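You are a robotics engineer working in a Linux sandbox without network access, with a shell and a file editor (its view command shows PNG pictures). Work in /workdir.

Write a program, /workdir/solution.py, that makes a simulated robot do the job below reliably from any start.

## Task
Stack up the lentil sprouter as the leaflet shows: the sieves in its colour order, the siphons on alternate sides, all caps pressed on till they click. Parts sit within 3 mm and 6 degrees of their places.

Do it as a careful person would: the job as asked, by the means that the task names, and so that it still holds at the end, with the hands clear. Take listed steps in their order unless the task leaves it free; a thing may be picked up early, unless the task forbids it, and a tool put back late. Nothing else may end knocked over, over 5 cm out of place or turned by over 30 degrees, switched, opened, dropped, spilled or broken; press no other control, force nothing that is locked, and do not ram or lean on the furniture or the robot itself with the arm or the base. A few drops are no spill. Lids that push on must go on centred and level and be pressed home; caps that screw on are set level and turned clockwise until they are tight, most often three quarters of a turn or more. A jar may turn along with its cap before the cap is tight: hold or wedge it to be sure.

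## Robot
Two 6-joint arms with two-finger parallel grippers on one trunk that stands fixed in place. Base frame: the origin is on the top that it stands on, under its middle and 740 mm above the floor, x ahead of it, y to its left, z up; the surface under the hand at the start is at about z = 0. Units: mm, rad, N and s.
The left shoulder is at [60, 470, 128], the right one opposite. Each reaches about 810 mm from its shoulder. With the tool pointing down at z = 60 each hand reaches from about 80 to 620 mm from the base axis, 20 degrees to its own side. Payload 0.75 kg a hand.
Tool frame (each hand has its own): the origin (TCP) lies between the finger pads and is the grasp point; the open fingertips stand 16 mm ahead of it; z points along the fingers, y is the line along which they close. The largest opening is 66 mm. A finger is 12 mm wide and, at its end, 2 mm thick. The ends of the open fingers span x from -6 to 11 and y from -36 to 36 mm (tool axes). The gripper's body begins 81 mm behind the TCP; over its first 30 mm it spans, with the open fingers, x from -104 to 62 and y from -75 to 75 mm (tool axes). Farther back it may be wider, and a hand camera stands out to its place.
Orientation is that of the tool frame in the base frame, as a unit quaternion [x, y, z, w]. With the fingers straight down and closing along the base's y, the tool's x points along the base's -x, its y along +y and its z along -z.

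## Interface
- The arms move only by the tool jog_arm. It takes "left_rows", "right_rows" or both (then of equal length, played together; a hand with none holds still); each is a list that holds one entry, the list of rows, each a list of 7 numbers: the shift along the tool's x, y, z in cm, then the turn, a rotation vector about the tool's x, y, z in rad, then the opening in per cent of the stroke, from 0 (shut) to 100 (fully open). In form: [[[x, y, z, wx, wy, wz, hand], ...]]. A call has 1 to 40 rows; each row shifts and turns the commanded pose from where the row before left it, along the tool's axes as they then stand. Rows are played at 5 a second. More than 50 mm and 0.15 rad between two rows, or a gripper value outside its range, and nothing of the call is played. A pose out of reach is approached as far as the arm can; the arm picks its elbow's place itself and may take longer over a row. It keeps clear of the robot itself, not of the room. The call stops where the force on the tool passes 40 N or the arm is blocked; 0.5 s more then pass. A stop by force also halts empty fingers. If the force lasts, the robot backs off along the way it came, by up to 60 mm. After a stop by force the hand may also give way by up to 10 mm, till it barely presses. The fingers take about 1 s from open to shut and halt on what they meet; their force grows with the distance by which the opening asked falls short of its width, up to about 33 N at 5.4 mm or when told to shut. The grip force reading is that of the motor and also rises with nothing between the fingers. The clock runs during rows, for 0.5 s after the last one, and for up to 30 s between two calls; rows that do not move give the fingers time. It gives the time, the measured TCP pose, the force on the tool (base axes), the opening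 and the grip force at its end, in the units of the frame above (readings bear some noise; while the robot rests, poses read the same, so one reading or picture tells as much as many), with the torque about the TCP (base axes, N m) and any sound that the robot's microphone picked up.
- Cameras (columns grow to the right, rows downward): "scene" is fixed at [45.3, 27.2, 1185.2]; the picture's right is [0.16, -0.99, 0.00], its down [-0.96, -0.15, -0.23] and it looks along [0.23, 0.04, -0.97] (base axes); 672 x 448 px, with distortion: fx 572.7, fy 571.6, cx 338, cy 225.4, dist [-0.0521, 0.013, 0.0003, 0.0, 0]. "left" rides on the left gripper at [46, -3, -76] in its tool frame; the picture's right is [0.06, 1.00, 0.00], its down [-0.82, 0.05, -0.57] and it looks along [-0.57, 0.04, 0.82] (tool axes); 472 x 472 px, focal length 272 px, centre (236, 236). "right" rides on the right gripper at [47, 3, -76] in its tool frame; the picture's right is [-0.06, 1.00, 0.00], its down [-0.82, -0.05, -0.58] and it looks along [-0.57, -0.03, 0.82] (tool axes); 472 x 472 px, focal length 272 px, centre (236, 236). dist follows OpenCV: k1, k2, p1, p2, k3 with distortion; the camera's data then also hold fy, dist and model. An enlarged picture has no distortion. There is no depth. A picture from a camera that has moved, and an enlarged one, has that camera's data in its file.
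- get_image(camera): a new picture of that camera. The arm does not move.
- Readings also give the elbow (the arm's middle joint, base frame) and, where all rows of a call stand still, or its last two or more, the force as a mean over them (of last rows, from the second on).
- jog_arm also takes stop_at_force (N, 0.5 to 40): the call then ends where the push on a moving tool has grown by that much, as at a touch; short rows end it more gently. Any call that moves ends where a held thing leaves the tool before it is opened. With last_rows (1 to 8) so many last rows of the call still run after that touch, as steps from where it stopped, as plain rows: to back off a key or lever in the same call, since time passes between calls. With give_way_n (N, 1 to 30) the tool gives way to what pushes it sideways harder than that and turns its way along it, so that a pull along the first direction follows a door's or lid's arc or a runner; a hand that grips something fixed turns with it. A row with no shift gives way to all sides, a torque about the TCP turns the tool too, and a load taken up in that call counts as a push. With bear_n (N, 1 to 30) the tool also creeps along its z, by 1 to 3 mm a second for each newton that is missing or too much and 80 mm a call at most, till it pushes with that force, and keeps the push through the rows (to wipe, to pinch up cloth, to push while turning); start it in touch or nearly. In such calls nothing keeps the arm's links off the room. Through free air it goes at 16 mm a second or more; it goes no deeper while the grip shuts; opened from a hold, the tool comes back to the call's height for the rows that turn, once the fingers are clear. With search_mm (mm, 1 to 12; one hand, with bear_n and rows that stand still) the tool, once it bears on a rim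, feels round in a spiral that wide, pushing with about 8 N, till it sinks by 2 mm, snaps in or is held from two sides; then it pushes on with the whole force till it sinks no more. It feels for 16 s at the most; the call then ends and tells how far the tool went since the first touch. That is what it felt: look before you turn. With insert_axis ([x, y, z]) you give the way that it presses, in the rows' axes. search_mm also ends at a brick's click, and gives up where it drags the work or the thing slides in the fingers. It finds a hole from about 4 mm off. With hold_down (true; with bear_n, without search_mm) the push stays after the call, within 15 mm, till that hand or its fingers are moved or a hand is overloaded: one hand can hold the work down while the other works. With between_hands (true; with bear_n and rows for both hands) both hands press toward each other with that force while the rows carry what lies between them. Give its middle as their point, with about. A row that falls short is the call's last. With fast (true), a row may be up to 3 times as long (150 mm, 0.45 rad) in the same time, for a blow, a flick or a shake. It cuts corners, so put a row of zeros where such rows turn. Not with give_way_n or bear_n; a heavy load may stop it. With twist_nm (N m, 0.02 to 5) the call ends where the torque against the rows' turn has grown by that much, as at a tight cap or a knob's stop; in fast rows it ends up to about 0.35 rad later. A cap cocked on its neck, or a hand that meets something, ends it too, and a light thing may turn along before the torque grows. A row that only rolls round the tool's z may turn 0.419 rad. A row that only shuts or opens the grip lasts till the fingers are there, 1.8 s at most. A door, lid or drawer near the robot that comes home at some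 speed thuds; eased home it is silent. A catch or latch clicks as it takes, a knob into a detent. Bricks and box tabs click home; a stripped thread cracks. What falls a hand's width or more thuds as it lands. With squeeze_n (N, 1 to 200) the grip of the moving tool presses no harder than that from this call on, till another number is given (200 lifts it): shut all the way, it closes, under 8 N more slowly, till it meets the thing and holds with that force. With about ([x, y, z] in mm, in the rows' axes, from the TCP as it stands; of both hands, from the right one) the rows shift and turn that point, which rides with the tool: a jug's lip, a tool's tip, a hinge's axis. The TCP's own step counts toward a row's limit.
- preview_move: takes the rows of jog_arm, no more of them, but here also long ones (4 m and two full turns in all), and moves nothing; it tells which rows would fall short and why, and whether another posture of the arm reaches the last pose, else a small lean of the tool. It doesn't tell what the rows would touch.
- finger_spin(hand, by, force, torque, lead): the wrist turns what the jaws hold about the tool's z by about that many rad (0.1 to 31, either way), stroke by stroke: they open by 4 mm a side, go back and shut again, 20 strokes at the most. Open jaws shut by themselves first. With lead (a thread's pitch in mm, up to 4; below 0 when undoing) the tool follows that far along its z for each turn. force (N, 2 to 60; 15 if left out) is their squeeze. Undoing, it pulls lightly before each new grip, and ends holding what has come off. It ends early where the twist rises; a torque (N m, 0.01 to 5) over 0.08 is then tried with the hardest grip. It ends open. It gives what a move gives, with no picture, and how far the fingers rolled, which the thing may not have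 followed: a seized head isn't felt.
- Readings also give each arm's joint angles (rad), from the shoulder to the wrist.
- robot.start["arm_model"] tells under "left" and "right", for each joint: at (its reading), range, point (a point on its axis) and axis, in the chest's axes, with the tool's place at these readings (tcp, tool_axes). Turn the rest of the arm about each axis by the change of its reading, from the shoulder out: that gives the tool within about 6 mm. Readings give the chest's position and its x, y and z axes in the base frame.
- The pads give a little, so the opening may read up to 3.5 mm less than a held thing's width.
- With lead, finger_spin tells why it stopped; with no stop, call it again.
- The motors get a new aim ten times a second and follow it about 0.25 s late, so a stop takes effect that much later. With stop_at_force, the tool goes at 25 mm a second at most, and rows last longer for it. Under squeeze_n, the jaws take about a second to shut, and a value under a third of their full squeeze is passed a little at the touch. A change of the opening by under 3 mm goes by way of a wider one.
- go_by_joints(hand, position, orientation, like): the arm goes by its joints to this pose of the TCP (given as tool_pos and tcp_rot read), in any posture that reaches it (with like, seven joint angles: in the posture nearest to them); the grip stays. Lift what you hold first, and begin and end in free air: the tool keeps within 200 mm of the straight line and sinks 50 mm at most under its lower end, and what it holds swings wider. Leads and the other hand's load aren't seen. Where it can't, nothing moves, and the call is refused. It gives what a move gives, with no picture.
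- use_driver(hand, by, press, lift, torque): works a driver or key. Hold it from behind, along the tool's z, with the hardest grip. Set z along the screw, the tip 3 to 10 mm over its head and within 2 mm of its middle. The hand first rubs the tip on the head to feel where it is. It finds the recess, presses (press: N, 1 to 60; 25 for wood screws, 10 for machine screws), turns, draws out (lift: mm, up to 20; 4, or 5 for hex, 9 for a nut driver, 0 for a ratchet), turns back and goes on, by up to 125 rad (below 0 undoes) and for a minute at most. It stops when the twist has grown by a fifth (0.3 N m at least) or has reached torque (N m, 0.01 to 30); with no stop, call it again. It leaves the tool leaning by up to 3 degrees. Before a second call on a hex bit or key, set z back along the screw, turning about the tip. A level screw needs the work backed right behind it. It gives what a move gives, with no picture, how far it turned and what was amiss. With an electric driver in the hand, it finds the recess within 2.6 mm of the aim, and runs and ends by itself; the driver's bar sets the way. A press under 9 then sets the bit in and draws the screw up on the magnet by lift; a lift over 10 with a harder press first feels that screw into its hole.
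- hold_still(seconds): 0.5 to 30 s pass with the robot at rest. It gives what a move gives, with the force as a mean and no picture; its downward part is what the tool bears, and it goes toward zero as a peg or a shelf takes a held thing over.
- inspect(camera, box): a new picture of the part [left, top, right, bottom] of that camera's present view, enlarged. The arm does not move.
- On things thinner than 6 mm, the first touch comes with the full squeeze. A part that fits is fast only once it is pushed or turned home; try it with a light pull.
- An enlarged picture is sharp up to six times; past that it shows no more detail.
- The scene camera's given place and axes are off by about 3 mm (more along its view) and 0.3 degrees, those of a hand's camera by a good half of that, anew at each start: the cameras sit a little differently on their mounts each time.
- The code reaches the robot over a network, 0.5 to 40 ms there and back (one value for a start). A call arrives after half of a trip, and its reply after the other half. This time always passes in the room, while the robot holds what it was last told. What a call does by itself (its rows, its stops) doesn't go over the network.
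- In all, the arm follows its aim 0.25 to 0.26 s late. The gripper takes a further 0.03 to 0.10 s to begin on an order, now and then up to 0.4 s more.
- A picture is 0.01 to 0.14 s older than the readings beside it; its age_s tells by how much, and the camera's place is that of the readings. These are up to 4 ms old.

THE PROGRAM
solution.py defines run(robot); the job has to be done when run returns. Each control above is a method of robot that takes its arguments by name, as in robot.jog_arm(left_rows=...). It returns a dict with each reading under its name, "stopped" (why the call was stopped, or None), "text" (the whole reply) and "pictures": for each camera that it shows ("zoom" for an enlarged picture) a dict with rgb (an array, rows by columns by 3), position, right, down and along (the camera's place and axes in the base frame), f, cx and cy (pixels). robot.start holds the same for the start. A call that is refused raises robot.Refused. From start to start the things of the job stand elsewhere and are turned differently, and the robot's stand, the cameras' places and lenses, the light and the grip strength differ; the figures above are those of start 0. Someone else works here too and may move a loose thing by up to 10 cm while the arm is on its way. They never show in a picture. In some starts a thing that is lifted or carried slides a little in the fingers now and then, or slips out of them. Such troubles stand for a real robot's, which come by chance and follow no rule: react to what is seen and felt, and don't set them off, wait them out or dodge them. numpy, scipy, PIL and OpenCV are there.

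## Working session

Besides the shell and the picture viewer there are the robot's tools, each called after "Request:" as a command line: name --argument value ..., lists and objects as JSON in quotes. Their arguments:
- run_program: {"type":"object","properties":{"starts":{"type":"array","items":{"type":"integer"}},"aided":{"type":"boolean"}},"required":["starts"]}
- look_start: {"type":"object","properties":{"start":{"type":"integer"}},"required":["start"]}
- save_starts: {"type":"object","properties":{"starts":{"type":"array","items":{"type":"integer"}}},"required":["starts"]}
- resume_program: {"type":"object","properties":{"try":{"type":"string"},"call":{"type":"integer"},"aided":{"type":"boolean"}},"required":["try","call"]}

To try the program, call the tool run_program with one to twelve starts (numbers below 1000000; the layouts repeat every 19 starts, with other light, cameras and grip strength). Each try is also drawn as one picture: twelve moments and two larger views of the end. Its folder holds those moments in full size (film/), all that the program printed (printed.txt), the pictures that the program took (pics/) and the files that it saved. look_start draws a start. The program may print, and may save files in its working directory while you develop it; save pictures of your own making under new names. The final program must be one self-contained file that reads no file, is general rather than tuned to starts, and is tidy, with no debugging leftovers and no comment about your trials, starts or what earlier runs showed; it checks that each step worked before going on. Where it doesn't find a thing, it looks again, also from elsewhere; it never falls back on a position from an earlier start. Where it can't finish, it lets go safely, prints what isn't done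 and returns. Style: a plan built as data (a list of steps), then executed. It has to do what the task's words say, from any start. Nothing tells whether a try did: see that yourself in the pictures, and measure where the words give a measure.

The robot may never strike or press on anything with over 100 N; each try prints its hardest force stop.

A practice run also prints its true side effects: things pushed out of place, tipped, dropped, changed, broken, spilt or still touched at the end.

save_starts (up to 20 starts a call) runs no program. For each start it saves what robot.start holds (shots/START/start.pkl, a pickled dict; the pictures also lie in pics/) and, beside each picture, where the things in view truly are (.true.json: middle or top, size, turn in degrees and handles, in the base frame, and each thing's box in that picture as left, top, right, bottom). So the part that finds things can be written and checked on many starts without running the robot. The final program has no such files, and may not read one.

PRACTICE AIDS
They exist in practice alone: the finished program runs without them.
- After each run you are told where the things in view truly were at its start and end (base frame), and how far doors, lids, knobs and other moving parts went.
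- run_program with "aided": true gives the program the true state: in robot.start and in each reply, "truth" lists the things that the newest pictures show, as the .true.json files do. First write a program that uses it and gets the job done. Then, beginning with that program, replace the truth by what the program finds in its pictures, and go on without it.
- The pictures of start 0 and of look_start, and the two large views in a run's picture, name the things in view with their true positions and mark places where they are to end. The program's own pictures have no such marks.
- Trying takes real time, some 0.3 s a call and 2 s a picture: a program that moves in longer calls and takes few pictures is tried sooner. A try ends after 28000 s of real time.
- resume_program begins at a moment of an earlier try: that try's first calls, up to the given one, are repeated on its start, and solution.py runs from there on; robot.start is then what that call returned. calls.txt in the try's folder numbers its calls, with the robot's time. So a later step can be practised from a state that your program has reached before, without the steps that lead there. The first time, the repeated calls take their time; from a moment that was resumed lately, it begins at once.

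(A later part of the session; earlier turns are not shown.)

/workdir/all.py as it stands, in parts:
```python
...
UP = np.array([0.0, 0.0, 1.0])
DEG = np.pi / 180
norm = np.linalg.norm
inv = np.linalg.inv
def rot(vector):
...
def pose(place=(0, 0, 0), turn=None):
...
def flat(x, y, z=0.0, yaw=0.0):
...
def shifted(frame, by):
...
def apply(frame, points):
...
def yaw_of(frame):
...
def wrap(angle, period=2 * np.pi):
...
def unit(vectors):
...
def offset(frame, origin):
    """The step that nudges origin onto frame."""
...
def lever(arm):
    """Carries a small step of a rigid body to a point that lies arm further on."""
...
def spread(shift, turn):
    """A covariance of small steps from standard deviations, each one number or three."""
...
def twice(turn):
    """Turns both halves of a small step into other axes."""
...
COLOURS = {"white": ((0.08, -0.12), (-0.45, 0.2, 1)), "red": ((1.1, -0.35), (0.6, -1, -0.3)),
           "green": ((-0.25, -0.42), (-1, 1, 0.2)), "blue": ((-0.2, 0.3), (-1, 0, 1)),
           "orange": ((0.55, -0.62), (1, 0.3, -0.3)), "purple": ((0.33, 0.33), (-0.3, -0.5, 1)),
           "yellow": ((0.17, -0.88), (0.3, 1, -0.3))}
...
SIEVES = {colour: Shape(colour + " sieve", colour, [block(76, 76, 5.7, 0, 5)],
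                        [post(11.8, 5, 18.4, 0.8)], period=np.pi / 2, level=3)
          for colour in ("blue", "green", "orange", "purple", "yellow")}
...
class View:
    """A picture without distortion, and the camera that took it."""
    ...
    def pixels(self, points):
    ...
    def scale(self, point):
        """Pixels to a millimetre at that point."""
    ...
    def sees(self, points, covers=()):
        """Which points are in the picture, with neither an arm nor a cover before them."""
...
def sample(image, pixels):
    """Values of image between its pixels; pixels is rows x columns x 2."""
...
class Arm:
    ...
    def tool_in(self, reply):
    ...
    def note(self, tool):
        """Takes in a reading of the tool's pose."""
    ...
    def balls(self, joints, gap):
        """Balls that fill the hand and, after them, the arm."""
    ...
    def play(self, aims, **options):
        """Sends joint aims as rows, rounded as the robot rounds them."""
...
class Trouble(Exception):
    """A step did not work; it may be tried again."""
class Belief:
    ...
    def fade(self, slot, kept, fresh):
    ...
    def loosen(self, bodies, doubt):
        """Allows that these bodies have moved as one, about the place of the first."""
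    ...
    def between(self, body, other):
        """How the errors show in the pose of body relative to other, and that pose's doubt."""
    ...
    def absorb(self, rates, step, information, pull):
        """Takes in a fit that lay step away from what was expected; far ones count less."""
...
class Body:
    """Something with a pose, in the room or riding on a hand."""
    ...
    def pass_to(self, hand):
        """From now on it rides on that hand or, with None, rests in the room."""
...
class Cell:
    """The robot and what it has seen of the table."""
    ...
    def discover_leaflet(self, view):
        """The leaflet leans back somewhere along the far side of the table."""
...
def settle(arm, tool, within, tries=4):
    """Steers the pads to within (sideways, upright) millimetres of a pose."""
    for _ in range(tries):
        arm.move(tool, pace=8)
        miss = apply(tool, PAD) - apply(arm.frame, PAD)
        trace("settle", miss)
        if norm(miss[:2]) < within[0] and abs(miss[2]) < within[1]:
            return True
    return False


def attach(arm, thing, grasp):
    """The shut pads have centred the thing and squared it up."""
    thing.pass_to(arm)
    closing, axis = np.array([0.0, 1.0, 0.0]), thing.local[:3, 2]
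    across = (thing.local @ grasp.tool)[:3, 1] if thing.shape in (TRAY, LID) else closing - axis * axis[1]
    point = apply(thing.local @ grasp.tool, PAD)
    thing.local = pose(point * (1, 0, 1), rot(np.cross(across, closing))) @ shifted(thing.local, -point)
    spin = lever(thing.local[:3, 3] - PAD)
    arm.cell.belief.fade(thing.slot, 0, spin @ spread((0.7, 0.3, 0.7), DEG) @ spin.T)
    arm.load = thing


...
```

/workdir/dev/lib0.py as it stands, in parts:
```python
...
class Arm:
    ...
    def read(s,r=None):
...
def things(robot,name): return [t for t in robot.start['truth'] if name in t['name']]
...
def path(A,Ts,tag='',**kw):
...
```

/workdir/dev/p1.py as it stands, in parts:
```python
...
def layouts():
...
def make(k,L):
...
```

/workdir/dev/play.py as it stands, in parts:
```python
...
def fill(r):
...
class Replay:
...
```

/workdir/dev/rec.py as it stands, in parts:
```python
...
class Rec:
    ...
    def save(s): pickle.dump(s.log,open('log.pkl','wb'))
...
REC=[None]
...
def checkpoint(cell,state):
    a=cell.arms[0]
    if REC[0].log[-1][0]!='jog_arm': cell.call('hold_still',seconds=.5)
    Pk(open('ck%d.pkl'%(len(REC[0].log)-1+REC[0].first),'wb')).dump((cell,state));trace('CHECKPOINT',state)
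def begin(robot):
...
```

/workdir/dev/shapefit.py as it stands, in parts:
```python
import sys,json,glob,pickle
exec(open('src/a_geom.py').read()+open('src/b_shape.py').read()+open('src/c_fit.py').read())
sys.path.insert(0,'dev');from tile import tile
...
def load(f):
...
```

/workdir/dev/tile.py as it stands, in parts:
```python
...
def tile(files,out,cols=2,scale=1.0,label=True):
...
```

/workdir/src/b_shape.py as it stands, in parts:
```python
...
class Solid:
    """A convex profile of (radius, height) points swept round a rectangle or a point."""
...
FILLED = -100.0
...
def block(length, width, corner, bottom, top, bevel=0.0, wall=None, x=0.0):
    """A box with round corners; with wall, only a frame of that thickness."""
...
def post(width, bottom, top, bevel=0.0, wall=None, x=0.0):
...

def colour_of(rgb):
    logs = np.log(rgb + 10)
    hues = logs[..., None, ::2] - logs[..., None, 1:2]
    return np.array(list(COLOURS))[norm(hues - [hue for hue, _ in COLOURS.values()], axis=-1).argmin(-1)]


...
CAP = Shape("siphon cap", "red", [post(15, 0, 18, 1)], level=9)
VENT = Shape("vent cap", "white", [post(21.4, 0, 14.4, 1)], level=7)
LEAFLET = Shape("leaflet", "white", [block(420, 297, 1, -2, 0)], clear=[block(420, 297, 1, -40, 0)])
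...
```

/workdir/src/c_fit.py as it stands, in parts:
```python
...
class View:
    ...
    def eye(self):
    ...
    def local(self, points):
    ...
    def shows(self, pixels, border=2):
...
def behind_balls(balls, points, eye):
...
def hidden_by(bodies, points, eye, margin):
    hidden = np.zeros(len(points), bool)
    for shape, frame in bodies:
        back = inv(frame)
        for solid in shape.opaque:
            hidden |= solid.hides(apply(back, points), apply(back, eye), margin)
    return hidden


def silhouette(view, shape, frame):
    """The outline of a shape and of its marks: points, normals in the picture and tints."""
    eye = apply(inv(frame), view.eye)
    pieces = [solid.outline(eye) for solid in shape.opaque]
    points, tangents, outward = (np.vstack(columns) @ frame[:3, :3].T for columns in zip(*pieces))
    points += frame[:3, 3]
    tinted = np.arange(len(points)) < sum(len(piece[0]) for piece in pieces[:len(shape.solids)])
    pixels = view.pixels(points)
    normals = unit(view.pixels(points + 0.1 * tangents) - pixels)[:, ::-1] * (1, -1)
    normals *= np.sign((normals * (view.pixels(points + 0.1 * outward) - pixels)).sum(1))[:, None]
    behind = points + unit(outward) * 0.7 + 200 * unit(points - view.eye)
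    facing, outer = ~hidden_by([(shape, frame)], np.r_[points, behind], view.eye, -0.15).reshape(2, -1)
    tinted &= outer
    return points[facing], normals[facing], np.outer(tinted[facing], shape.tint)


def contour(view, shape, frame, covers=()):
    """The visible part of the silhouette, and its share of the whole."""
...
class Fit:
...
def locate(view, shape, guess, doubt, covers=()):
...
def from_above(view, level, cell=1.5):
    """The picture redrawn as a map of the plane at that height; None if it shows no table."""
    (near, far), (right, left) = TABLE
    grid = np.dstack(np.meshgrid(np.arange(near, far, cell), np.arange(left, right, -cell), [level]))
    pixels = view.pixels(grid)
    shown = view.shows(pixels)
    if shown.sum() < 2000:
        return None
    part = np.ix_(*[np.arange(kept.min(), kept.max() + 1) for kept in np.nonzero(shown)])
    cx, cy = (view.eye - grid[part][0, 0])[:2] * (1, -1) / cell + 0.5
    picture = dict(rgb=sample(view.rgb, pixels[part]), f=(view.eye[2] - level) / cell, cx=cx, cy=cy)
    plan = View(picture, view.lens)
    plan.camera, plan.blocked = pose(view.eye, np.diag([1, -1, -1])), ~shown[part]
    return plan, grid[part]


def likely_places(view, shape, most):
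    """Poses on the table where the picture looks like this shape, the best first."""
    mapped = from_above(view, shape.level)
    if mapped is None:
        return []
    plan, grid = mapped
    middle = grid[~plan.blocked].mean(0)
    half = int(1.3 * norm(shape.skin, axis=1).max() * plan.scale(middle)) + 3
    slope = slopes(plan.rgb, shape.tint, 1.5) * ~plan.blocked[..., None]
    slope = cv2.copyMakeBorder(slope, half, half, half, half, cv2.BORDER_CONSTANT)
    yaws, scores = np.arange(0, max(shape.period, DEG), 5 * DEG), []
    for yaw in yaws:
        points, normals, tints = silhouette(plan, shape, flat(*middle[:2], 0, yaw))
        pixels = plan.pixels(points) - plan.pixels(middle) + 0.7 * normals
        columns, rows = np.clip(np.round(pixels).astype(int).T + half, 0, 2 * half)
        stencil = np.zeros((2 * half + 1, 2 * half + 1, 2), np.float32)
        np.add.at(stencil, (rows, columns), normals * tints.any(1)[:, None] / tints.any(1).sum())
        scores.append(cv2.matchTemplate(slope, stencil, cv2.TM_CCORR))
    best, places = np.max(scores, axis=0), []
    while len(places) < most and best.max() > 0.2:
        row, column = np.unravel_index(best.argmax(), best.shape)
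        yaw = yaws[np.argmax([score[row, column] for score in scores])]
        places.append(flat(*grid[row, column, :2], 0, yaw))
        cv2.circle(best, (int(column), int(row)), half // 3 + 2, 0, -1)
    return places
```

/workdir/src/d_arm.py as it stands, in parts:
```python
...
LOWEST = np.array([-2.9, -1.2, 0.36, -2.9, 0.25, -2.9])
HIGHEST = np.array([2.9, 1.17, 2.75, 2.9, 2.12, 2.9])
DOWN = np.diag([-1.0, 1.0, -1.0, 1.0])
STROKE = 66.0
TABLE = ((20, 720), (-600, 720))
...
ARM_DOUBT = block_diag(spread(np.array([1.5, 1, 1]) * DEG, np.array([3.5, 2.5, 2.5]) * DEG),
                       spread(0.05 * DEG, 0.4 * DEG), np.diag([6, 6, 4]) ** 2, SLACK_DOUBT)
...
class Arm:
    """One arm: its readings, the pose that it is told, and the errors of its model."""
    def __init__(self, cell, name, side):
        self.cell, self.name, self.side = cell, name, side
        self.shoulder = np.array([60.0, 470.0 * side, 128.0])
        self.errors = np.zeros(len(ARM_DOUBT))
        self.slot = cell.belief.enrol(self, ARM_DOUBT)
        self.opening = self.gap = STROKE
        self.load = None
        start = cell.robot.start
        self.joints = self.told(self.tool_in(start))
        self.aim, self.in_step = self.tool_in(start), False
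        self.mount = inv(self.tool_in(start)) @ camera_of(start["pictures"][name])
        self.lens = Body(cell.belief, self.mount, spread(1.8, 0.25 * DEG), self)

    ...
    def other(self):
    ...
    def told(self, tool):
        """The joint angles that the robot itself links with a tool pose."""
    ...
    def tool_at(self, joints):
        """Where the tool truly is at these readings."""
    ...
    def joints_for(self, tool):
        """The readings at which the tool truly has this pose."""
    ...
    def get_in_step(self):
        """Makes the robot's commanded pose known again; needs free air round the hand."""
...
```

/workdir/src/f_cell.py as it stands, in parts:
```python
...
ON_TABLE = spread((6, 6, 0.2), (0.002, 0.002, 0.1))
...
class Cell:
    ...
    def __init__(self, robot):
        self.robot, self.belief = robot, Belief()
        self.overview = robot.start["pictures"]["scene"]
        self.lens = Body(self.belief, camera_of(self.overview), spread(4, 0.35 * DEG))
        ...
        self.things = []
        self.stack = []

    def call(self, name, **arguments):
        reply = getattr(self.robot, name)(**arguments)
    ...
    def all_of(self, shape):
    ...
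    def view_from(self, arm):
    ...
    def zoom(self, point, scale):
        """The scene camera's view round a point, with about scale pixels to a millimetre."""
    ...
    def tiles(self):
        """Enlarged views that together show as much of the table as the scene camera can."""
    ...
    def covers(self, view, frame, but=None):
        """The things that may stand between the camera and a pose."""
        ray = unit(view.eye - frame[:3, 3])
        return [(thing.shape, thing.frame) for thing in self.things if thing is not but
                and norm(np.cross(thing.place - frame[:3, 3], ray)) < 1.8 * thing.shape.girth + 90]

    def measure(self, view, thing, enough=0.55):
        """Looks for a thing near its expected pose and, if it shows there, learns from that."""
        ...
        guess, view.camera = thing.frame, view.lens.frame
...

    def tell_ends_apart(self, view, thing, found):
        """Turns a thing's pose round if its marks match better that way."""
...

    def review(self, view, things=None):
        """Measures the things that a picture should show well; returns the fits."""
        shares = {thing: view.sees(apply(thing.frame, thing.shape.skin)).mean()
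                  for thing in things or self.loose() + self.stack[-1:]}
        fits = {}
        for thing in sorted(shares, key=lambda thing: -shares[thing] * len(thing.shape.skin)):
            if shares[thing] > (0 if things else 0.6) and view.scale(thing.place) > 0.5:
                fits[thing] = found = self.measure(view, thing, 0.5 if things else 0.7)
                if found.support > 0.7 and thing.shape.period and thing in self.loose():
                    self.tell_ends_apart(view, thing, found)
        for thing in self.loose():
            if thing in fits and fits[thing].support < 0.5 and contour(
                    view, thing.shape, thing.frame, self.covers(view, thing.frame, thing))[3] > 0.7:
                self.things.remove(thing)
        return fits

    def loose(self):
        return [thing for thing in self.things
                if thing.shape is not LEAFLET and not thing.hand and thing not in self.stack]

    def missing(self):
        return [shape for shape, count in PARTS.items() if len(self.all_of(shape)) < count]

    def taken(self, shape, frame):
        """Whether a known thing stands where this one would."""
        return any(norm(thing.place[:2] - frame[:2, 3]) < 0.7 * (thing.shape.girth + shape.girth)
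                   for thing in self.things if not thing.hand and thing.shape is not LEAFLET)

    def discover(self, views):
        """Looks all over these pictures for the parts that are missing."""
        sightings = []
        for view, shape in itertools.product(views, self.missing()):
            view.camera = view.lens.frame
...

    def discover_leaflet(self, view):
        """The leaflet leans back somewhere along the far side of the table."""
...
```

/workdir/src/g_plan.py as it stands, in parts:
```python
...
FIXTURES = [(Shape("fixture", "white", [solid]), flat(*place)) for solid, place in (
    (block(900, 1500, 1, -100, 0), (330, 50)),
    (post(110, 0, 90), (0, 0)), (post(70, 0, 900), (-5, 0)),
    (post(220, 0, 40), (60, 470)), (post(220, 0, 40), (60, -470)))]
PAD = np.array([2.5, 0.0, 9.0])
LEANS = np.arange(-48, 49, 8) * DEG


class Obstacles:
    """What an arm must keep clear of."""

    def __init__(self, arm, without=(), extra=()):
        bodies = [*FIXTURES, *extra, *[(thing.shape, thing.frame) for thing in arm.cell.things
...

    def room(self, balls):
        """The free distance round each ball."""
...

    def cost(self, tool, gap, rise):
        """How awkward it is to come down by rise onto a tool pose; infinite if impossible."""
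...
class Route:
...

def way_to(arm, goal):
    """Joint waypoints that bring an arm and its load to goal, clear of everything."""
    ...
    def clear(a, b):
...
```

```bash
cd /workdir && cat > dev/l1.py <<'E'
exec(open('dev/play.py').read())
out=[]
for r in sorted(glob.glob('runs/01[34]_*')):
    R=Replay(r[5:]);cell=Cell(R)
    k=next(k for k,(n,_,_) in enumerate(R.log) if n=='inspect');rep=fill(R.log[k][2])
    j=next(x for n,_,x in R.log[k::-1] if 'left_tool_pos' in x)
    for a in cell.arms: a.note(a.tool_in(j))
    v=View(rep['pictures']['zoom'],cell.lens);v.balls=np.vstack([a.balls(a.joints,66) for a in cell.arms]);cell.discover_leaflet(v)
    F=cell.things[0].frame;P=apply(F,np.dstack(np.meshgrid(np.arange(-210,210),np.arange(148,-149,-1),[0.])))
    im=sample(v.rgb,v.pixels(P));seen=v.sees(P[::3,::3].reshape(-1,3)).mean();print(r,round(v.scale(F[:3,3]),2),round(seen,2),end='; ')
    out.append((r,im,v,F))
pickle.dump([(r,im,dict(rgb=v.rgb.astype(np.uint8),f=v.focal,cx=v.centre[0]+.5,cy=v.centre[1]+.5),v.camera,v.balls,F) for r,im,v,F in out],open('/tmp/leaf.pkl','wb'))
tile([im[...,::-1].astype(np.uint8) for _,im,_,_ in out],'view/a.jpg',4)
E
python3 dev/l1.py
```

```text
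runs/013_start0 1.17 0.6; Traceback (most recent call last):
  File "/workdir/dev/l1.py", line 9, in <module>
    F=cell.things[0].frame;P=apply(F,np.dstack(np.meshgrid(np.arange(-210,210),np.arange(148,-149,-1),[0.])))
      ~~~~~~~~~~~^^^
IndexError: list index out of range
```

```bash
cd /workdir && sed -i 's/01\[34\]_/01[46]_/; s/^    F=cell.things\[0\].frame;/    if not cell.things: print(r,"none");continue\n    F=cell.things[0].frame;/' dev/l1.py && python3 dev/l1.py
```

```text
runs/014_start1 none
runs/014_start19 none
runs/014_start21 none
runs/014_start24 none
runs/014_start25 none
runs/014_start30 none
runs/014_start31 none
runs/014_start32 1.18 0.61; runs/014_start33 none
runs/014_start34 1.15 0.54; runs/014_start35 none
runs/016_start1 0.69 0.96; runs/016_start11 0.69 1.0; runs/016_start16 0.7 1.0; runs/016_start32 0.69 0.97; runs/016_start5 0.69 1.0; 
```

```bash
cd /workdir && cat dev/d4.py; python3 dev/tile.py view/a.jpg 1 1.15 view/a.jpg
```

```text
exec(open('dev/play.py').read())
ims=[]
for run in ('013_start0','013_start5','013_start16','014_start32'):
    R=Replay(run);cell=Cell(R)
    for a in cell.arms: a.get_in_step();a.follow([a.posture(0,260,300)])
    best=None
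    for v in cell.tiles():
        for T in likely_places(v,PAN,3):
            if norm(T[:2,3]-(380,30))<70:
                f=locate(v,PAN,T,ON_TABLE/3)
                if best is None or f.share>best[0].share: best=f,v,T
    f,v,T=best;print(run,f.support,f.share,f.colour,f.pose[:3,3],T[:3,3])
    u=v.pixels(f.pose[:3,3]+UP*20)*3;ims.append(cv2.getRectSubPix(draw(v,[(PAN,f.pose)],3),(600,450),tuple(u)))
tile(ims,'view/b.png',2)
```

View /workdir/view/a.jpg

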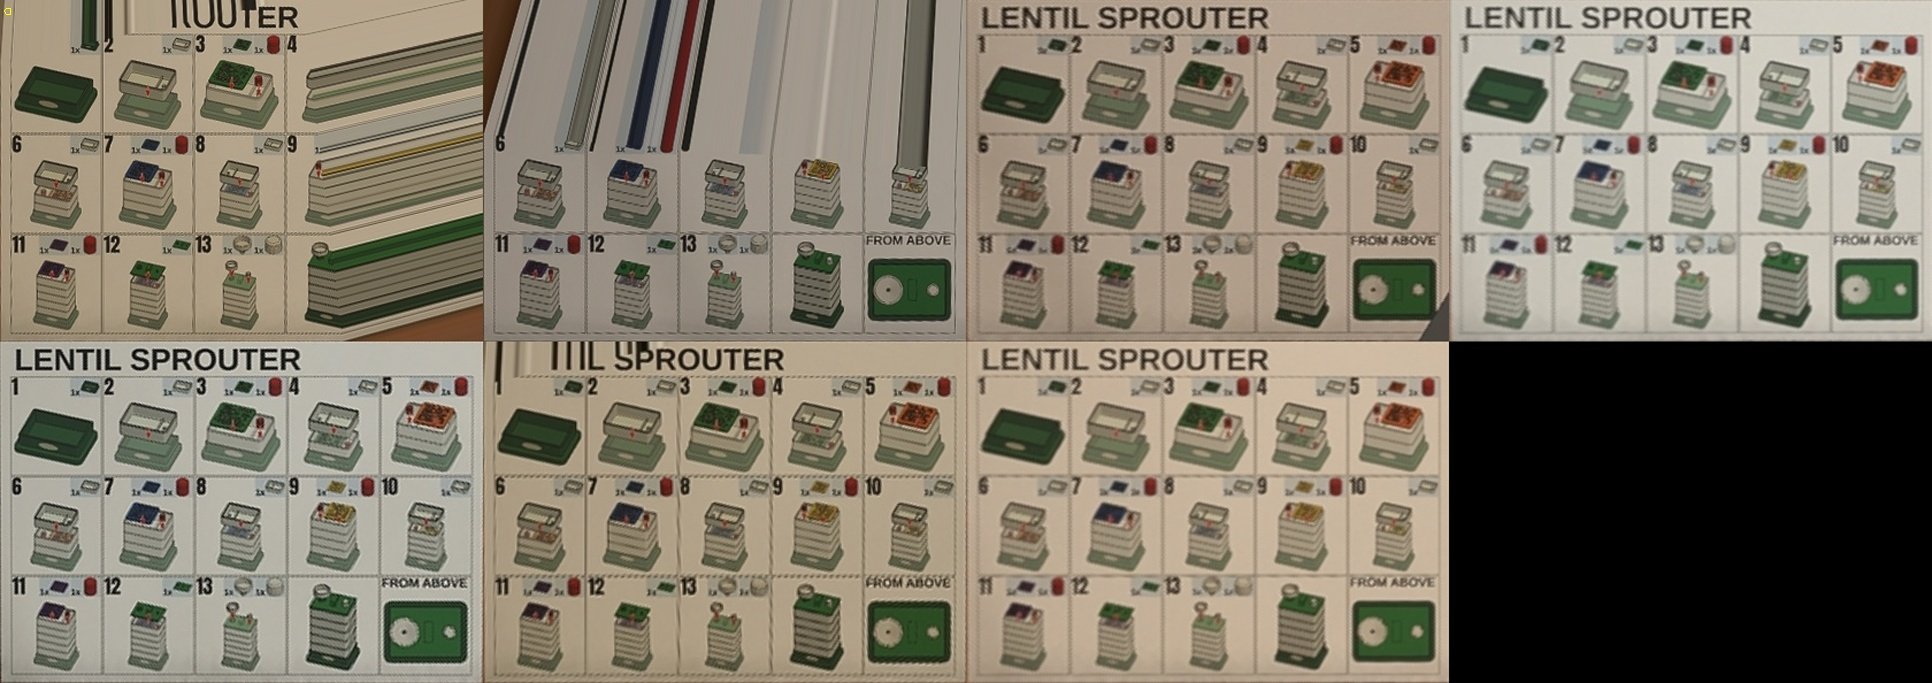

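```bash
cd /workdir && cat > dev/l2.py <<'E'
exec(open('dev/play.py').read())
def hue_of(rgb):
    logs=np.log(rgb+10);return logs[...,::2]-logs[...,1:2]
ref={c:unit(np.subtract(COLOURS[c][0],COLOURS['white'][0])) for c in SIEVES};print({c:round(np.arctan2(*h[::-1])/DEG) for c,h in ref.items()})
for r,im,p,cam,balls,F in pickle.load(open('/tmp/leaf.pkl','rb'))[2:]:
    class L: frame=cam
    v=View(p,L);o=[]
    for panel,c in zip((2,4,6,8,10),['green','orange','blue','yellow','purple']):
        P=apply(F,np.dstack(np.meshgrid(-200+80*(panel%5)+np.arange(80),117.6-86.4*(panel//5)-np.arange(44),[0.])))
        h=hue_of(sample(v.rgb,v.pixels(P)));h-=np.median(h,axis=(0,1))
        i=h[3:14,33:52].reshape(-1,2);m=i[np.argsort(-norm(i,axis=1))[:30]].mean(0)
        w=(norm(h[22:],axis=2)>.5*norm(m))&(unit(h[22:])@unit(m)>.93)
        o.append((round(np.arctan2(*m[::-1])/DEG),round(float(norm(m)),2),int(w.sum()),float(np.median(np.nonzero(w)[1]))))
    print(r[9:],o)
E
python3 dev/l2.py
```

```text
{'blue': 124, 'green': -138, 'orange': -47, 'purple': 61, 'yellow': -83}
start1 [(-133, 0.35, 539, 33.0), (-32, 0.56, 538, 48.0), (120, 0.26, 217, 33.0), (-76, 0.5, 267, 47.0), (53, 0.24, 126, 35.5)]
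start11 [(-141, 0.35, 521, 33.0), (-28, 0.51, 506, 48.0), (124, 0.27, 217, 34.0), (-76, 0.49, 251, 46.0), (62, 0.23, 104, 35.0)]
start16 [(-141, 0.44, 551, 32.0), (-33, 0.6, 526, 46.0), (129, 0.39, 266, 33.0), (-78, 0.62, 263, 45.0), (62, 0.39, 138, 36.0)]
start32 [(-130, 0.43, 552, 32.0), (-37, 0.61, 519, 46.0), (121, 0.29, 240, 33.5), (-77, 0.6, 266, 45.0), (56, 0.3, 119, 34.0)]
start5 [(-133, 0.36, 531, 33.0), (-31, 0.55, 525, 47.0), (114, 0.25, 210, 34.0), (-74, 0.49, 255, 46.0), (58, 0.25, 94, 35.5)]
```

```bash
cd /workdir && cp -r src /tmp/src016 && python3 - <<'E'
import re
def sub(f,a,b,n=1):
    s=open(f).read();assert s.count(a)>=1,(f,a);open(f,'w').write(s.replace(a,b) if n==0 else s.replace(a,b,n))
f='src/b_shape.py';s=open(f).read()
s=s[:s.index('def colour_of')]+'''def hue_of(rgb):
    logs = np.log(rgb + 10)
    return logs[..., ::2] - logs[..., 1:2]


def colour_of(rgb):
    return min(COLOURS, key=lambda colour: norm(hue_of(rgb) - COLOURS[colour][0]))


@dataclass(eq=False)
class Shape:
    name: str
    colour: str
    solids: list            # what stands out from the background
    marks: list = ()        # details that show by their shading alone
    milky: list = ()        # what hardly shows but hides what lies behind it
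    clear: list = ()        # what neither shows nor hides
    period: float = 0.0     # the turn after which its outline is the same; 0 if round
    ways: int = 18          # in how many turns about its axis it may be fitted
    level: float = 0.0      # the height of its outline as seen from above

    def __post_init__(self):
        self.tint = unit(np.array(COLOURS[self.colour][1], float))
        self.opaque = [*self.solids, *self.marks]
        self.screens = [*self.opaque, *self.milky]
        whole = [*self.screens, *self.clear]
        self.hull = np.array([[*s.centre, *s.core, *s.profile.min(0), *s.profile.max(0)] for s in whole])
        self.skin = np.vstack([s.rings[0][::min(7, len(s.rings[0]) // 16)] for s in whole])
        self.girth = (self.hull[:, 3] + self.hull[:, 6]).max()
        self.turns = [flat(0, 0, 0, 2 * np.pi * k / self.ways) for k in range(self.ways)]


RIM, FOOT, FLOOR = 40.0, 7.0, 7.2
SIPHON_X, SIPHON_TOP, BED_X = 42.0, 20.2, -17.6
LID_TOP, HANDLE_X, COLLAR_X, COLLAR_TOP, VENT_X, VENT_TOP = 11.6, 4.9, -35.9, 20.4, 40.1, 20.0
FUNNEL_NECK, FUNNEL_TIP = 31.7, 42.4

PAN = Shape("drip pan", "green",
            [block(123, 88, 2.5, 10.8, RIM, 1.1, 3.9), block(140, 104.7, 12, 0, 10.8)],
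            period=np.pi, ways=1, level=8)
TRAY = Shape("tray", "white", [block(120.2, 85.2, 8.6, 36.3, RIM, 0.2, 3.04)],
             [block(2.4, 75.4, 1, FLOOR, 14.5, 0.6, x=23.3), post(7.7, FLOOR, SIPHON_TOP, 1, x=SIPHON_X)],
             [block(113, 78, 5, 0, FLOOR)], [block(120, 85, 8, FOOT, RIM, wall=3)],
             period=np.pi, ways=1, level=39)
LID = Shape("lid", "green", [block(120, 84.9, 2, FOOT, LID_TOP, 1.8), block(112.5, 78.3, 4.2, 0, FOOT)],
            [post(21.7, LID_TOP, COLLAR_TOP, 0.8, 4.6, x=COLLAR_X),
             post(7.7, LID_TOP, VENT_TOP, 1, x=VENT_X),
             block(13.3, 35.2, 4, LID_TOP, 29.3, 2.2, x=HANDLE_X)],
            period=np.pi, ways=1, level=8)
FUNNEL = Shape("funnel", "white",
               [Solid([(FILLED, 0), (25, 0), (25, 15.2), (9.8, FUNNEL_NECK), (FILLED, FUNNEL_NECK)])],
               [post(12, FUNNEL_NECK, FUNNEL_TIP, 1)], level=10)
CAP = Shape("siphon cap", "red", [post(15, 0, 18.2, 1.5)], level=9)
VENT = Shape("vent cap", "white", [post(21.4, 0, 14.9, 2)], level=7)
LEAFLET = Shape("leaflet", "white", [block(420, 297, 1, -2, 0)], clear=[block(420, 297, 1, -40, 0)])
SIEVES = {colour: Shape(colour + " sieve", colour, [block(76, 76, 5.7, 0, 5)],
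                        [post(11.8, 5, 18.4, 0.8)], period=np.pi / 2, ways=2, level=3)
          for colour in ("blue", "green", "orange", "purple", "yellow")}
PARTS = {PAN: 1, TRAY: 5, LID: 1, **dict.fromkeys(SIEVES.values(), 1), FUNNEL: 1, VENT: 1, CAP: 5}


'''
open(f,'w').write(s)
f='src/c_fit.py'
sub(f,'''    for shape, frame in bodies:
        back = inv(frame)
        for solid in shape.opaque:''','''    for solids, frame in bodies:
        back = inv(frame)
        for solid in solids:''')
sub(f,'''    facing, outer = ~hidden_by([(shape, frame)], np.r_[points, behind], view.eye, -0.15).reshape(2, -1)''','''    facing, outer = ~hidden_by([(shape.opaque, frame)], np.r_[points, behind],
                               view.eye, -0.15).reshape(2, -1)''')
sub(f,'''def likely_places(view, shape, most):
    """Poses on the table where the picture looks like this shape, the best first."""
    mapped = from_above(view, shape.level)''','''def likely_places(view, shape, most, height):
    """Level poses at that height where the picture looks like this shape, the best first."""
    mapped = from_above(view, height + shape.level)''')
sub(f,"flat(*middle[:2], 0, yaw)","flat(*middle[:2], height, yaw)")
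sub(f,"flat(*grid[row, column, :2], 0, yaw)","flat(*grid[row, column, :2], height, yaw)")
sub(f,"    if shown.sum() < 2000:","    if shown.sum() < 2000 or view.eye[2] < level + 60:")
f='src/f_cell.py'
sub(f,"return [(thing.shape, thing.frame) for thing in self.things if thing is not but","return [(thing.shape.screens, thing.frame) for thing in self.things if thing is not but")
s=open(f).read()
a=s.index('    def measure(');b=s.index('    def tell_ends_apart')
s=s[:a]+'''    def sight(self, view, thing, slack=0.0):
        """Looks for a thing near its expected pose; slack is a further doubt of that pose."""
        doubt = self.belief.between(thing, view.lens)[1] + spread(0.2, 0.15 * DEG) + slack
        view.camera = view.lens.frame
        return locate(view, thing.shape, thing.frame, doubt, self.covers(view, thing.frame, thing))

    def measure(self, view, thing, enough=0.55):
        """Learns from a thing's outline if enough of it shows where it is expected."""
        found = self.sight(view, thing)
        if found.support > enough:
            trust = found.support * min(2.0, 150 / found.count)
            self.belief.absorb(self.belief.between(thing, view.lens)[0], offset(found.pose, thing.frame),
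                               trust * found.information, trust * found.pull)
            view.camera = view.lens.frame
        return found

    def track(self, view, things, slack):
        """Measures the first of things that may, all as one, have moved by about slack."""
        thing = things[0]
        turn = twice(thing.hand.frame) if thing.hand else np.eye(6)
        still = self.sight(view, thing).support
        if still < 0.9 and self.sight(view, thing, turn @ slack @ turn.T).support > max(still + 0.1, 0.6):
            trace("moved", thing.shape.name, still)
            self.belief.loosen(things, slack)
            self.measure(view, thing)
        return self.review(view, [thing]).get(thing, Fit(thing.frame))

'''+s[b:]
a=s.index('    def review(');b=s.index('    def loose(')
s=s[:a]+'''    def review(self, view, things=None):
        """Measures these things, or all that the picture should show well; returns the fits."""
        shares = {thing: view.sees(apply(thing.frame, thing.shape.skin)).mean()
                  for thing in things or self.loose() + self.carriers()[-1:]}
        fits = {}
        for thing in sorted(shares, key=lambda thing: -shares[thing] * len(thing.shape.skin)):
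            if shares[thing] > (0 if things else 0.6) and view.scale(thing.place) > 0.5:
                fits[thing] = found = self.measure(view, thing, 0.5 if things else 0.7)
                if found.support > 0.7 and thing.shape.period and thing in self.loose():
                    self.tell_ends_apart(view, thing, found)
        return fits

    def take_stock(self, view):
        """Forgets the loose things that the picture shows to be gone, and looks for missing ones."""
        fits = self.review(view)
        for thing in self.loose():
            if thing in fits and fits[thing].support < 0.5 and contour(
                    view, thing.shape, thing.frame, self.covers(view, thing.frame, thing))[3] > 0.7:
                self.forget(thing)
        self.discover([view])
        show("stock", view, fits)

    def forget(self, thing):
        trace("forget", thing.shape.name, thing.place)
        self.last_seen[thing.shape] = thing.place
        self.things.remove(thing)

    def carriers(self):
        """The parts of the stack on which others are set, from the bottom up."""
        return [thing for thing in self.stack if thing.shape in (PAN, TRAY, LID)]

'''+s[b:]
a=s.index('    def discover(');b=s.index('    def discover_leaflet')
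s=s[:a]+'''    def sightings(self, view, shape, guesses):
        """The merit and the pose, relative to the camera, of each guess that proves right."""
        for guess in guesses:
            rates = lever(guess[:3, 3] - view.eye) @ view.lens.rates()
            found = locate(view, shape, guess, ON_TABLE / 3 + rates @ self.belief.doubt @ rates.T,
                           self.covers(view, guess))
            merit = found.support * found.share ** 0.4
            if merit > 0.7 and colour_of(found.colour) == shape.colour:
                yield merit, inv(view.camera) @ found.pose

    def discover(self, views, height=0.0):
        """Looks all over these pictures for the parts that are missing."""
        sightings = []
        for view, shape in itertools.product(views, self.missing()):
            view.camera = view.lens.frame
            guesses = [guess for guess in likely_places(view, shape, PARTS[shape] + 4, height)
                       if not self.taken(shape, guess) and view.scale(guess[:3, 3]) > 0.6]
            sightings += [(*sighting, view, shape) for sighting in self.sightings(view, shape, guesses)]
        for _, seen, view, shape in sorted(sightings, key=lambda sighting: -sighting[0]):
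            view.camera = view.lens.frame
            frame = view.camera @ seen
            ray = frame[:3, 3] - view.eye
            frame = flat(*(view.eye + ray * (height - view.eye[2]) / ray[2]), yaw_of(frame))
            if shape in self.missing() and not self.taken(shape, frame):
                self.add(view, shape, frame, ON_TABLE)

    def add(self, view, shape, frame, doubt):
        self.things.append(Body(self.belief, frame, doubt, shape=shape))
        self.review(view, self.things[-1:])
        trace("add", shape.name, frame[:3, 3])

'''+s[b:]
s=s.replace("        self.stack = []\n","        self.stack = []\n        self.last_seen = {}\n")
s=s.rstrip()+'''


def read_leaflet(view, frame):
    """From the bottom up, each sieve's colour and whether its siphon is on the right.

    The leaflet has three rows of five panels, and every second one from the third on adds a
    sieve: it shows in the panel's list of parts and again in the drawing. None if unclear.
    """
    hues = {colour: unit(np.subtract(COLOURS[colour][0], COLOURS["white"][0])) for colour in SIEVES}
    levels = []
    for row, column in (divmod(2 + 2 * level, 5) for level in range(len(SIEVES))):
        points = apply(frame, np.dstack(np.meshgrid(80 * column - 200 + np.arange(80),
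                                                    117.6 - 86.4 * row - np.arange(44), [0])))
        panel = hue_of(sample(view.rgb, view.pixels(points)))
        panel -= np.median(panel, axis=(0, 1))
        listed, drawing = panel[3:14, 33:52].reshape(-1, 2), panel[22:]
        hue = listed[np.argsort(-norm(listed, axis=1))[:30]].mean(0)
        drawn = (norm(drawing, axis=2) > norm(hue) / 2) & (unit(drawing) @ unit(hue) > 0.93)
        if norm(hue) < 0.13 or drawn.sum() < 40 or not view.shows(view.pixels(points[:, 20:60])).all():
            return None
        levels.append((max(hues, key=lambda colour: hues[colour] @ hue),
                       np.median(np.nonzero(drawn)[1]) < 40))
    colours, sides = zip(*levels)
    return levels if len(set(colours)) == len(SIEVES) and np.diff(sides).all() else None


'''
open(f,'w').write(s)

f='src/g_plan.py';s=open(f).read()
a=s.index('    def __init__(self, arm, without');b=s.index('    def room(')
s=s[:a]+'''    def __init__(self, arm, without=(), extra=(), leeway=0.0):
        bodies = [*FIXTURES, *extra, *[(thing.shape, thing.frame) for thing in arm.cell.things
                                       if thing.hand is not arm and thing not in without]]
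        self.hulls = np.vstack([shape.hull for shape, _ in bodies]).T[..., None]
        self.backs = np.array([inv(frame) for shape, frame in bodies for _ in shape.hull])
        self.arm, self.leeway = arm, leeway

'''+s[b:]
a=s.index('    def cost(');b=s.index('def way_to')
s=s[:a]+'''    def cost(self, tool, gap, away):
        """How awkward it is to come to a tool pose from that far away; infinite if impossible."""
        ends = np.array([self.arm.joints_for(tool), self.arm.joints_for(shifted(tool, away))])
        slack = np.minimum(ends - LOWEST, HIGHEST - ends).min(0)
        if slack.min() < -0.1 * self.leeway or np.ptp(ends, axis=0).max() > 1.2 + self.leeway:
            return np.inf
        balls = np.vstack([self.arm.balls(joints, min(gap, STROKE)) for joints in ends])
        spare = (self.room(balls) / (1.5 + 0.25 * balls[:, 3])).min()
        if spare < 1 - self.leeway:
            return np.inf
        return 3 / spare ** 2 + 3 * np.exp(-slack / (0.1, 0.1, 0.25, 0.1, 0.1, 0.1)).sum() \\
            + 0.05 * ends[0, 5] ** 2

    def best_grasps(self, frame, options, away, spare):
        """For each family the cost and its cheapest grasp at frame, the fingers open by spare."""
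        best = {}
        for grasp in options:
            cost = self.cost(frame @ grasp.tool, grasp.width + spare, away)
            if cost < best.get(grasp.family, [np.inf])[0]:
                best[grasp.family] = cost, grasp
        return best


@dataclass(eq=False)
class Grasp:
    tool: np.ndarray        # in the thing's frame
    width: float
    family: tuple           # grasps of one family differ only by a symmetry of the thing
    cost: float


@cache
def grasps(shape, from_below=False):
    if shape is TRAY:
        holds = [((x, y, 30), 3, turn + half, cost) for side in (1, -1) for half in (0, 180)
                 for x, y, turn, cost in ((0, side * 41.1, 0, 0), (25, side * 41.1, 0, 0.8),
                                          (-25, side * 41.1, 0, 0.8), (side * 58.6, 0, 90, 0.5))]
    elif shape is LID:
        holds = [((HANDLE_X, 0, 22), width, turn + half, cost) for half in (0, 180)
                 for width, turn, cost in ((13.5, 90, 0), (35, 0, 1.5))]
    elif shape is FUNNEL:
        holds = [((0, 0, 6), 50, 0, 0) if from_below else ((0, 0, 39.5), 12, 0, 0)]
    elif shape in (CAP, VENT):
        holds = [((0, 0, 13 if shape is CAP else 11.5), 2 * shape.girth, 0, 0)]
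    else:
        holds = [((0, 0, 15), 12, turn, 0) for turn in range(0, 180, 20)]
    upright = np.eye(4) if from_below else DOWN
    return [Grasp(way @ flat(*point, turn * DEG) @ upright @ pose(turn=rot((0, -lean, 0))) @ pose(-PAD),
                  width, (index, lean), cost + ((lean + 4 * DEG) / (26 * DEG)) ** 2)
            for index, (point, width, turn, cost) in enumerate(holds)
            for way in shape.turns for lean in LEANS]


@dataclass
class Route:
    """One arm's share in bringing a thing somewhere."""

    cost: float = np.inf
    arm: Arm = None
    grasp: Grasp = None
    target: np.ndarray = None


def cheapest(routes):
    return min(routes, key=lambda route: route.cost, default=Route())


def joined(arm, takes, puts, target):
    """The best route that takes a thing with one of takes and leaves it with one of puts."""
    return cheapest([Route(grasp.cost + cost + puts[family][0], arm, grasp, target)
                     for family, (cost, grasp) in takes.items() if family in puts])


def direct_route(cell, thing, source, target, rise, extra=()):
    routes = []
    for arm in cell.arms:
        obstacles = Obstacles(arm, [thing], extra)
        puts = obstacles.best_grasps(target, grasps(thing.shape), UP * rise, LETTING_GO)
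        options = [grasp for grasp in grasps(thing.shape) if grasp.family in puts]
        routes.append(joined(arm, obstacles.best_grasps(source, options, UP * LIFT, TAKING), puts, target))
    return cheapest(routes)


def free_poses(cell, thing):
    """Poses for a thing on free parts of the table, those handiest for both arms first."""
    spots = np.array(list(itertools.product(range(100, 480, 20), range(-400, 401, 20))), float)
    room = np.full(len(spots), 60.0)
    for shape, frame in FIXTURES[1:] + [(t.shape, t.frame) for t in cell.things if t is not thing]:
        apart = norm(spots[:, None] - apply(frame, shape.skin)[:, :2], axis=2).min(1)
        room = np.minimum(room, apart - norm(thing.shape.skin[:, :2], axis=1).max())
        room[norm(spots - frame[:2, 3], axis=1) < shape.girth] = 0
    reach = np.max([norm(spots - arm.shoulder[:2], axis=1) for arm in cell.arms], axis=0)
    from_stack = norm(spots - cell.stack[0].place[:2], axis=1)
    chosen = []
    for index in np.argsort(reach - 2 * room - np.minimum(from_stack, 200)):
        if room[index] > 10 and all(norm(spots[index] - spot) > 70 for spot in chosen):
            chosen.append(spots[index])
    yaws = yaw_of(cell.stack[0].frame) + np.arange(0, 2 * np.pi / thing.shape.ways, np.pi / 2)
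    return [flat(*spot, 0, yaw) for spot in chosen for yaw in yaws]


def relay_route(cell, thing, target, rise):
    """The best route to a free place from which the thing can then be taken to target."""
    best = Route()
    for stop in free_poses(cell, thing):
        route = direct_route(cell, thing, thing.frame, stop, LIFT)
        if route.cost < best.cost:
            route.cost += direct_route(cell, thing, stop, target, rise).cost
            best = cheapest([best, route])
        if best.cost < AWKWARD:
            break
    return best


def between_balls(some, others):
    return (norm(some[:, None, :3] - others[:, :3], axis=2) - some[:, 3:] - others[:, 3]).min()


def hand_over_routes(giver, thing, takes, target, rise):
    """The giver's and the taker's routes that turn a thing over between their hands.

    takes holds the giver's possible grasps; the taker comes from the thing's other end.
    """
    taker, from_below = giver.other, target[2, 2] < 0
    giving, taking = Obstacles(giver, [thing]), Obstacles(taker, [thing])
    puts = taking.best_grasps(target, grasps(thing.shape, from_below), UP * rise, LETTING_GO)
    given = [grasp for grasp in grasps(thing.shape, not from_below) if grasp.family in takes]
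    taken = [grasp for grasp in grasps(thing.shape, from_below) if grasp.family in puts]
    toward_giver = np.array([0, giver.side, 0])
    turn = rot((np.pi / 2 * giver.side * (-1 if from_below else 1), 0, 0))
    pairs = [(Route(), Route())]
    for place in itertools.product((170, 230), (-50, 0, 50), (300, 380, 460)):
        meeting = pose(place, turn)
        gives = giving.best_grasps(meeting, given, toward_giver * LIFT, TAKING)
        first = joined(giver, takes, gives, meeting)
        second = joined(taker, taking.best_grasps(meeting, taken, -toward_giver * LIFT, TAKING), puts, target)
        if first.arm and second.arm:
            hands = [arm.balls(arm.joints_for(meeting @ grasp.tool), STROKE)
                     for arm, grasp in ((giver, gives[first.grasp.family][1]), (taker, second.grasp))]
            if between_balls(*[balls[balls[:, 3] > 15] for balls in hands]) > 40:
                pairs.append((first, second))
    return min(pairs, key=lambda pair: pair[0].cost + pair[1].cost)


def lookout(arm, points, busy, nearest, slant):
    """Joint angles from which an arm's camera sees these points past the busy balls.

    The camera is at least nearest away, and its hand leans by about slant.
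    """
    obstacles, middle = Obstacles(arm), (points.min(0) + points.max(0)) / 2
    toward = np.arctan2(*(middle - arm.shoulder)[1::-1])
    options = [(np.inf, None)]
    for farther, bearing, lean in itertools.product((0, 50, 110, 180), np.arange(-75, 76, 15) * DEG,
                                                    np.arange(5, 80, 10) * DEG):
        ahead = arm.mount[:3, 3] + (nearest + farther) * unit(np.array([-0.2, 0, 1]))
        tool = flat(*middle, toward + bearing) @ pose(turn=rot((0, -lean, 0))) @ DOWN @ pose(-ahead)
        cost, joints = obstacles.cost(tool, STROKE, 0 * UP), arm.joints_for(tool)
        if cost < np.inf and between_balls(arm.balls(joints, STROKE), busy) > 35:
            lost = behind_balls(busy, points, apply(tool, arm.mount[:3, 3])).mean()
            options.append((cost + 8 * lost + 0.3 * abs(bearing) + 4 * (lean - slant) ** 2
                            + farther / 50, joints))
    joints = min(options, key=lambda option: option[0])[1]
    if joints is None:
        raise Trouble(f"the {arm.name} hand has no place to look from")
    return joints


'''+s[b:]
s=s.replace("LEANS = np.arange(-48, 49, 8) * DEG\n","""LEANS = np.arange(-48, 49, 8) * DEG
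LIFT = 65.0                         # the length of the straight way to and from a grasp
TAKING, LETTING_GO = 17.0, 7.0      # how much wider than a thing the fingers then open
AWKWARD = 9.0                       # the cost of a route at which a detour is considered
""")
open(f,'w').write(s)
E
cat > src/h_skills.py <<'E'
# ---------------------------------------------------------------- finding things

HOME = (0, 260, 300)
FIRST_LOOKS = ((40, 400, 250, 0, 0), (55, 500, 280, 20, 0), (60, 380, 200, 0, 90), (20, 430, 230, 10, -70))
SEARCH = [(bearing, radius, 270, (radius - 400) / 9)
          for radius, bearings in ((230, (10, 75)), (320, (85, 45, 0)), (410, (0, 40, 75)),
                                   (490, (68, 35, 0)), (570, (5, 30, 60)))
          for bearing in bearings]
PUSHED = spread((7, 7, 0), (0, 0, 6 * DEG))


def travel(arm, joints):
    if not arm.in_step:
        arm.get_in_step()
    arm.follow(way_to(arm, joints))


def go_home(arm):
    if abs(arm.joints - arm.posture(*HOME)).max() > 0.1:
        travel(arm, arm.posture(*HOME))


def look_from(arm, joints):
    arm.opening = STROKE
    travel(arm, joints)
    return arm.cell.view_from(arm)


def hand_views(stations):
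    """A picture from each (arm, posture) that is free to be taken up."""
    for arm, posture in stations:
        joints = arm.posture(*posture)
        if not arm.load and Obstacles(arm).room(arm.balls(joints, STROKE)).min() > 30:
            go_home(arm.other)
            yield look_from(arm, joints)


def views_round(cell, place):
    """Pictures of the whole table, beginning with those that show place."""
    def distance(station):
        arm, posture = station
        return norm(apply(arm.tool_at(arm.posture(*posture)), UP * posture[2])[:2] - place[:2])

    stations = sorted(itertools.product(cell.arms, SEARCH), key=distance)
    yield from hand_views(stations[:3])
    for arm in cell.arms:
        go_home(arm)
    yield from cell.tiles()
    yield from hand_views(stations[3:])


def survey(cell):
    """Finds all the parts; seeing them from several places also calibrates the arms."""
    cell.discover(list(cell.tiles()))
    for view in hand_views(itertools.product(cell.arms, FIRST_LOOKS)):
        cell.take_stock(view)
    views = hand_views(itertools.product(cell.arms[::-1], SEARCH))
    while cell.missing() and (view := next(views, None)):
        cell.take_stock(view)
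    pan = find(cell, PAN)[0]
    if np.sin(yaw_of(pan.frame)) > 0:
        pan.local = pan.local @ flat(0, 0, 0, np.pi)
    cell.stack.append(pan)


def find(cell, shape):
    """The loose parts of that shape, after a search if one of them is unaccounted for."""
    views = views_round(cell, cell.last_seen.get(shape, np.mean(TABLE, axis=1)))
    while shape in cell.missing() and (view := next(views, None)):
        cell.take_stock(view)
    things = [thing for thing in cell.loose() if thing.shape is shape]
    if not things:
        raise Trouble(f"no {shape.name} is to be seen")
    return things


def find_stack(cell):
    """Finds the stack by its topmost carrier after it has been moved."""
    stack, base = cell.stack, cell.carriers()[-1]
    cell.things, cell.stack = [thing for thing in cell.things if thing not in stack], []
    try:
        for view in views_round(cell, base.place):
            guesses = [guess for guess in likely_places(view, base.shape, 3, base.place[2])
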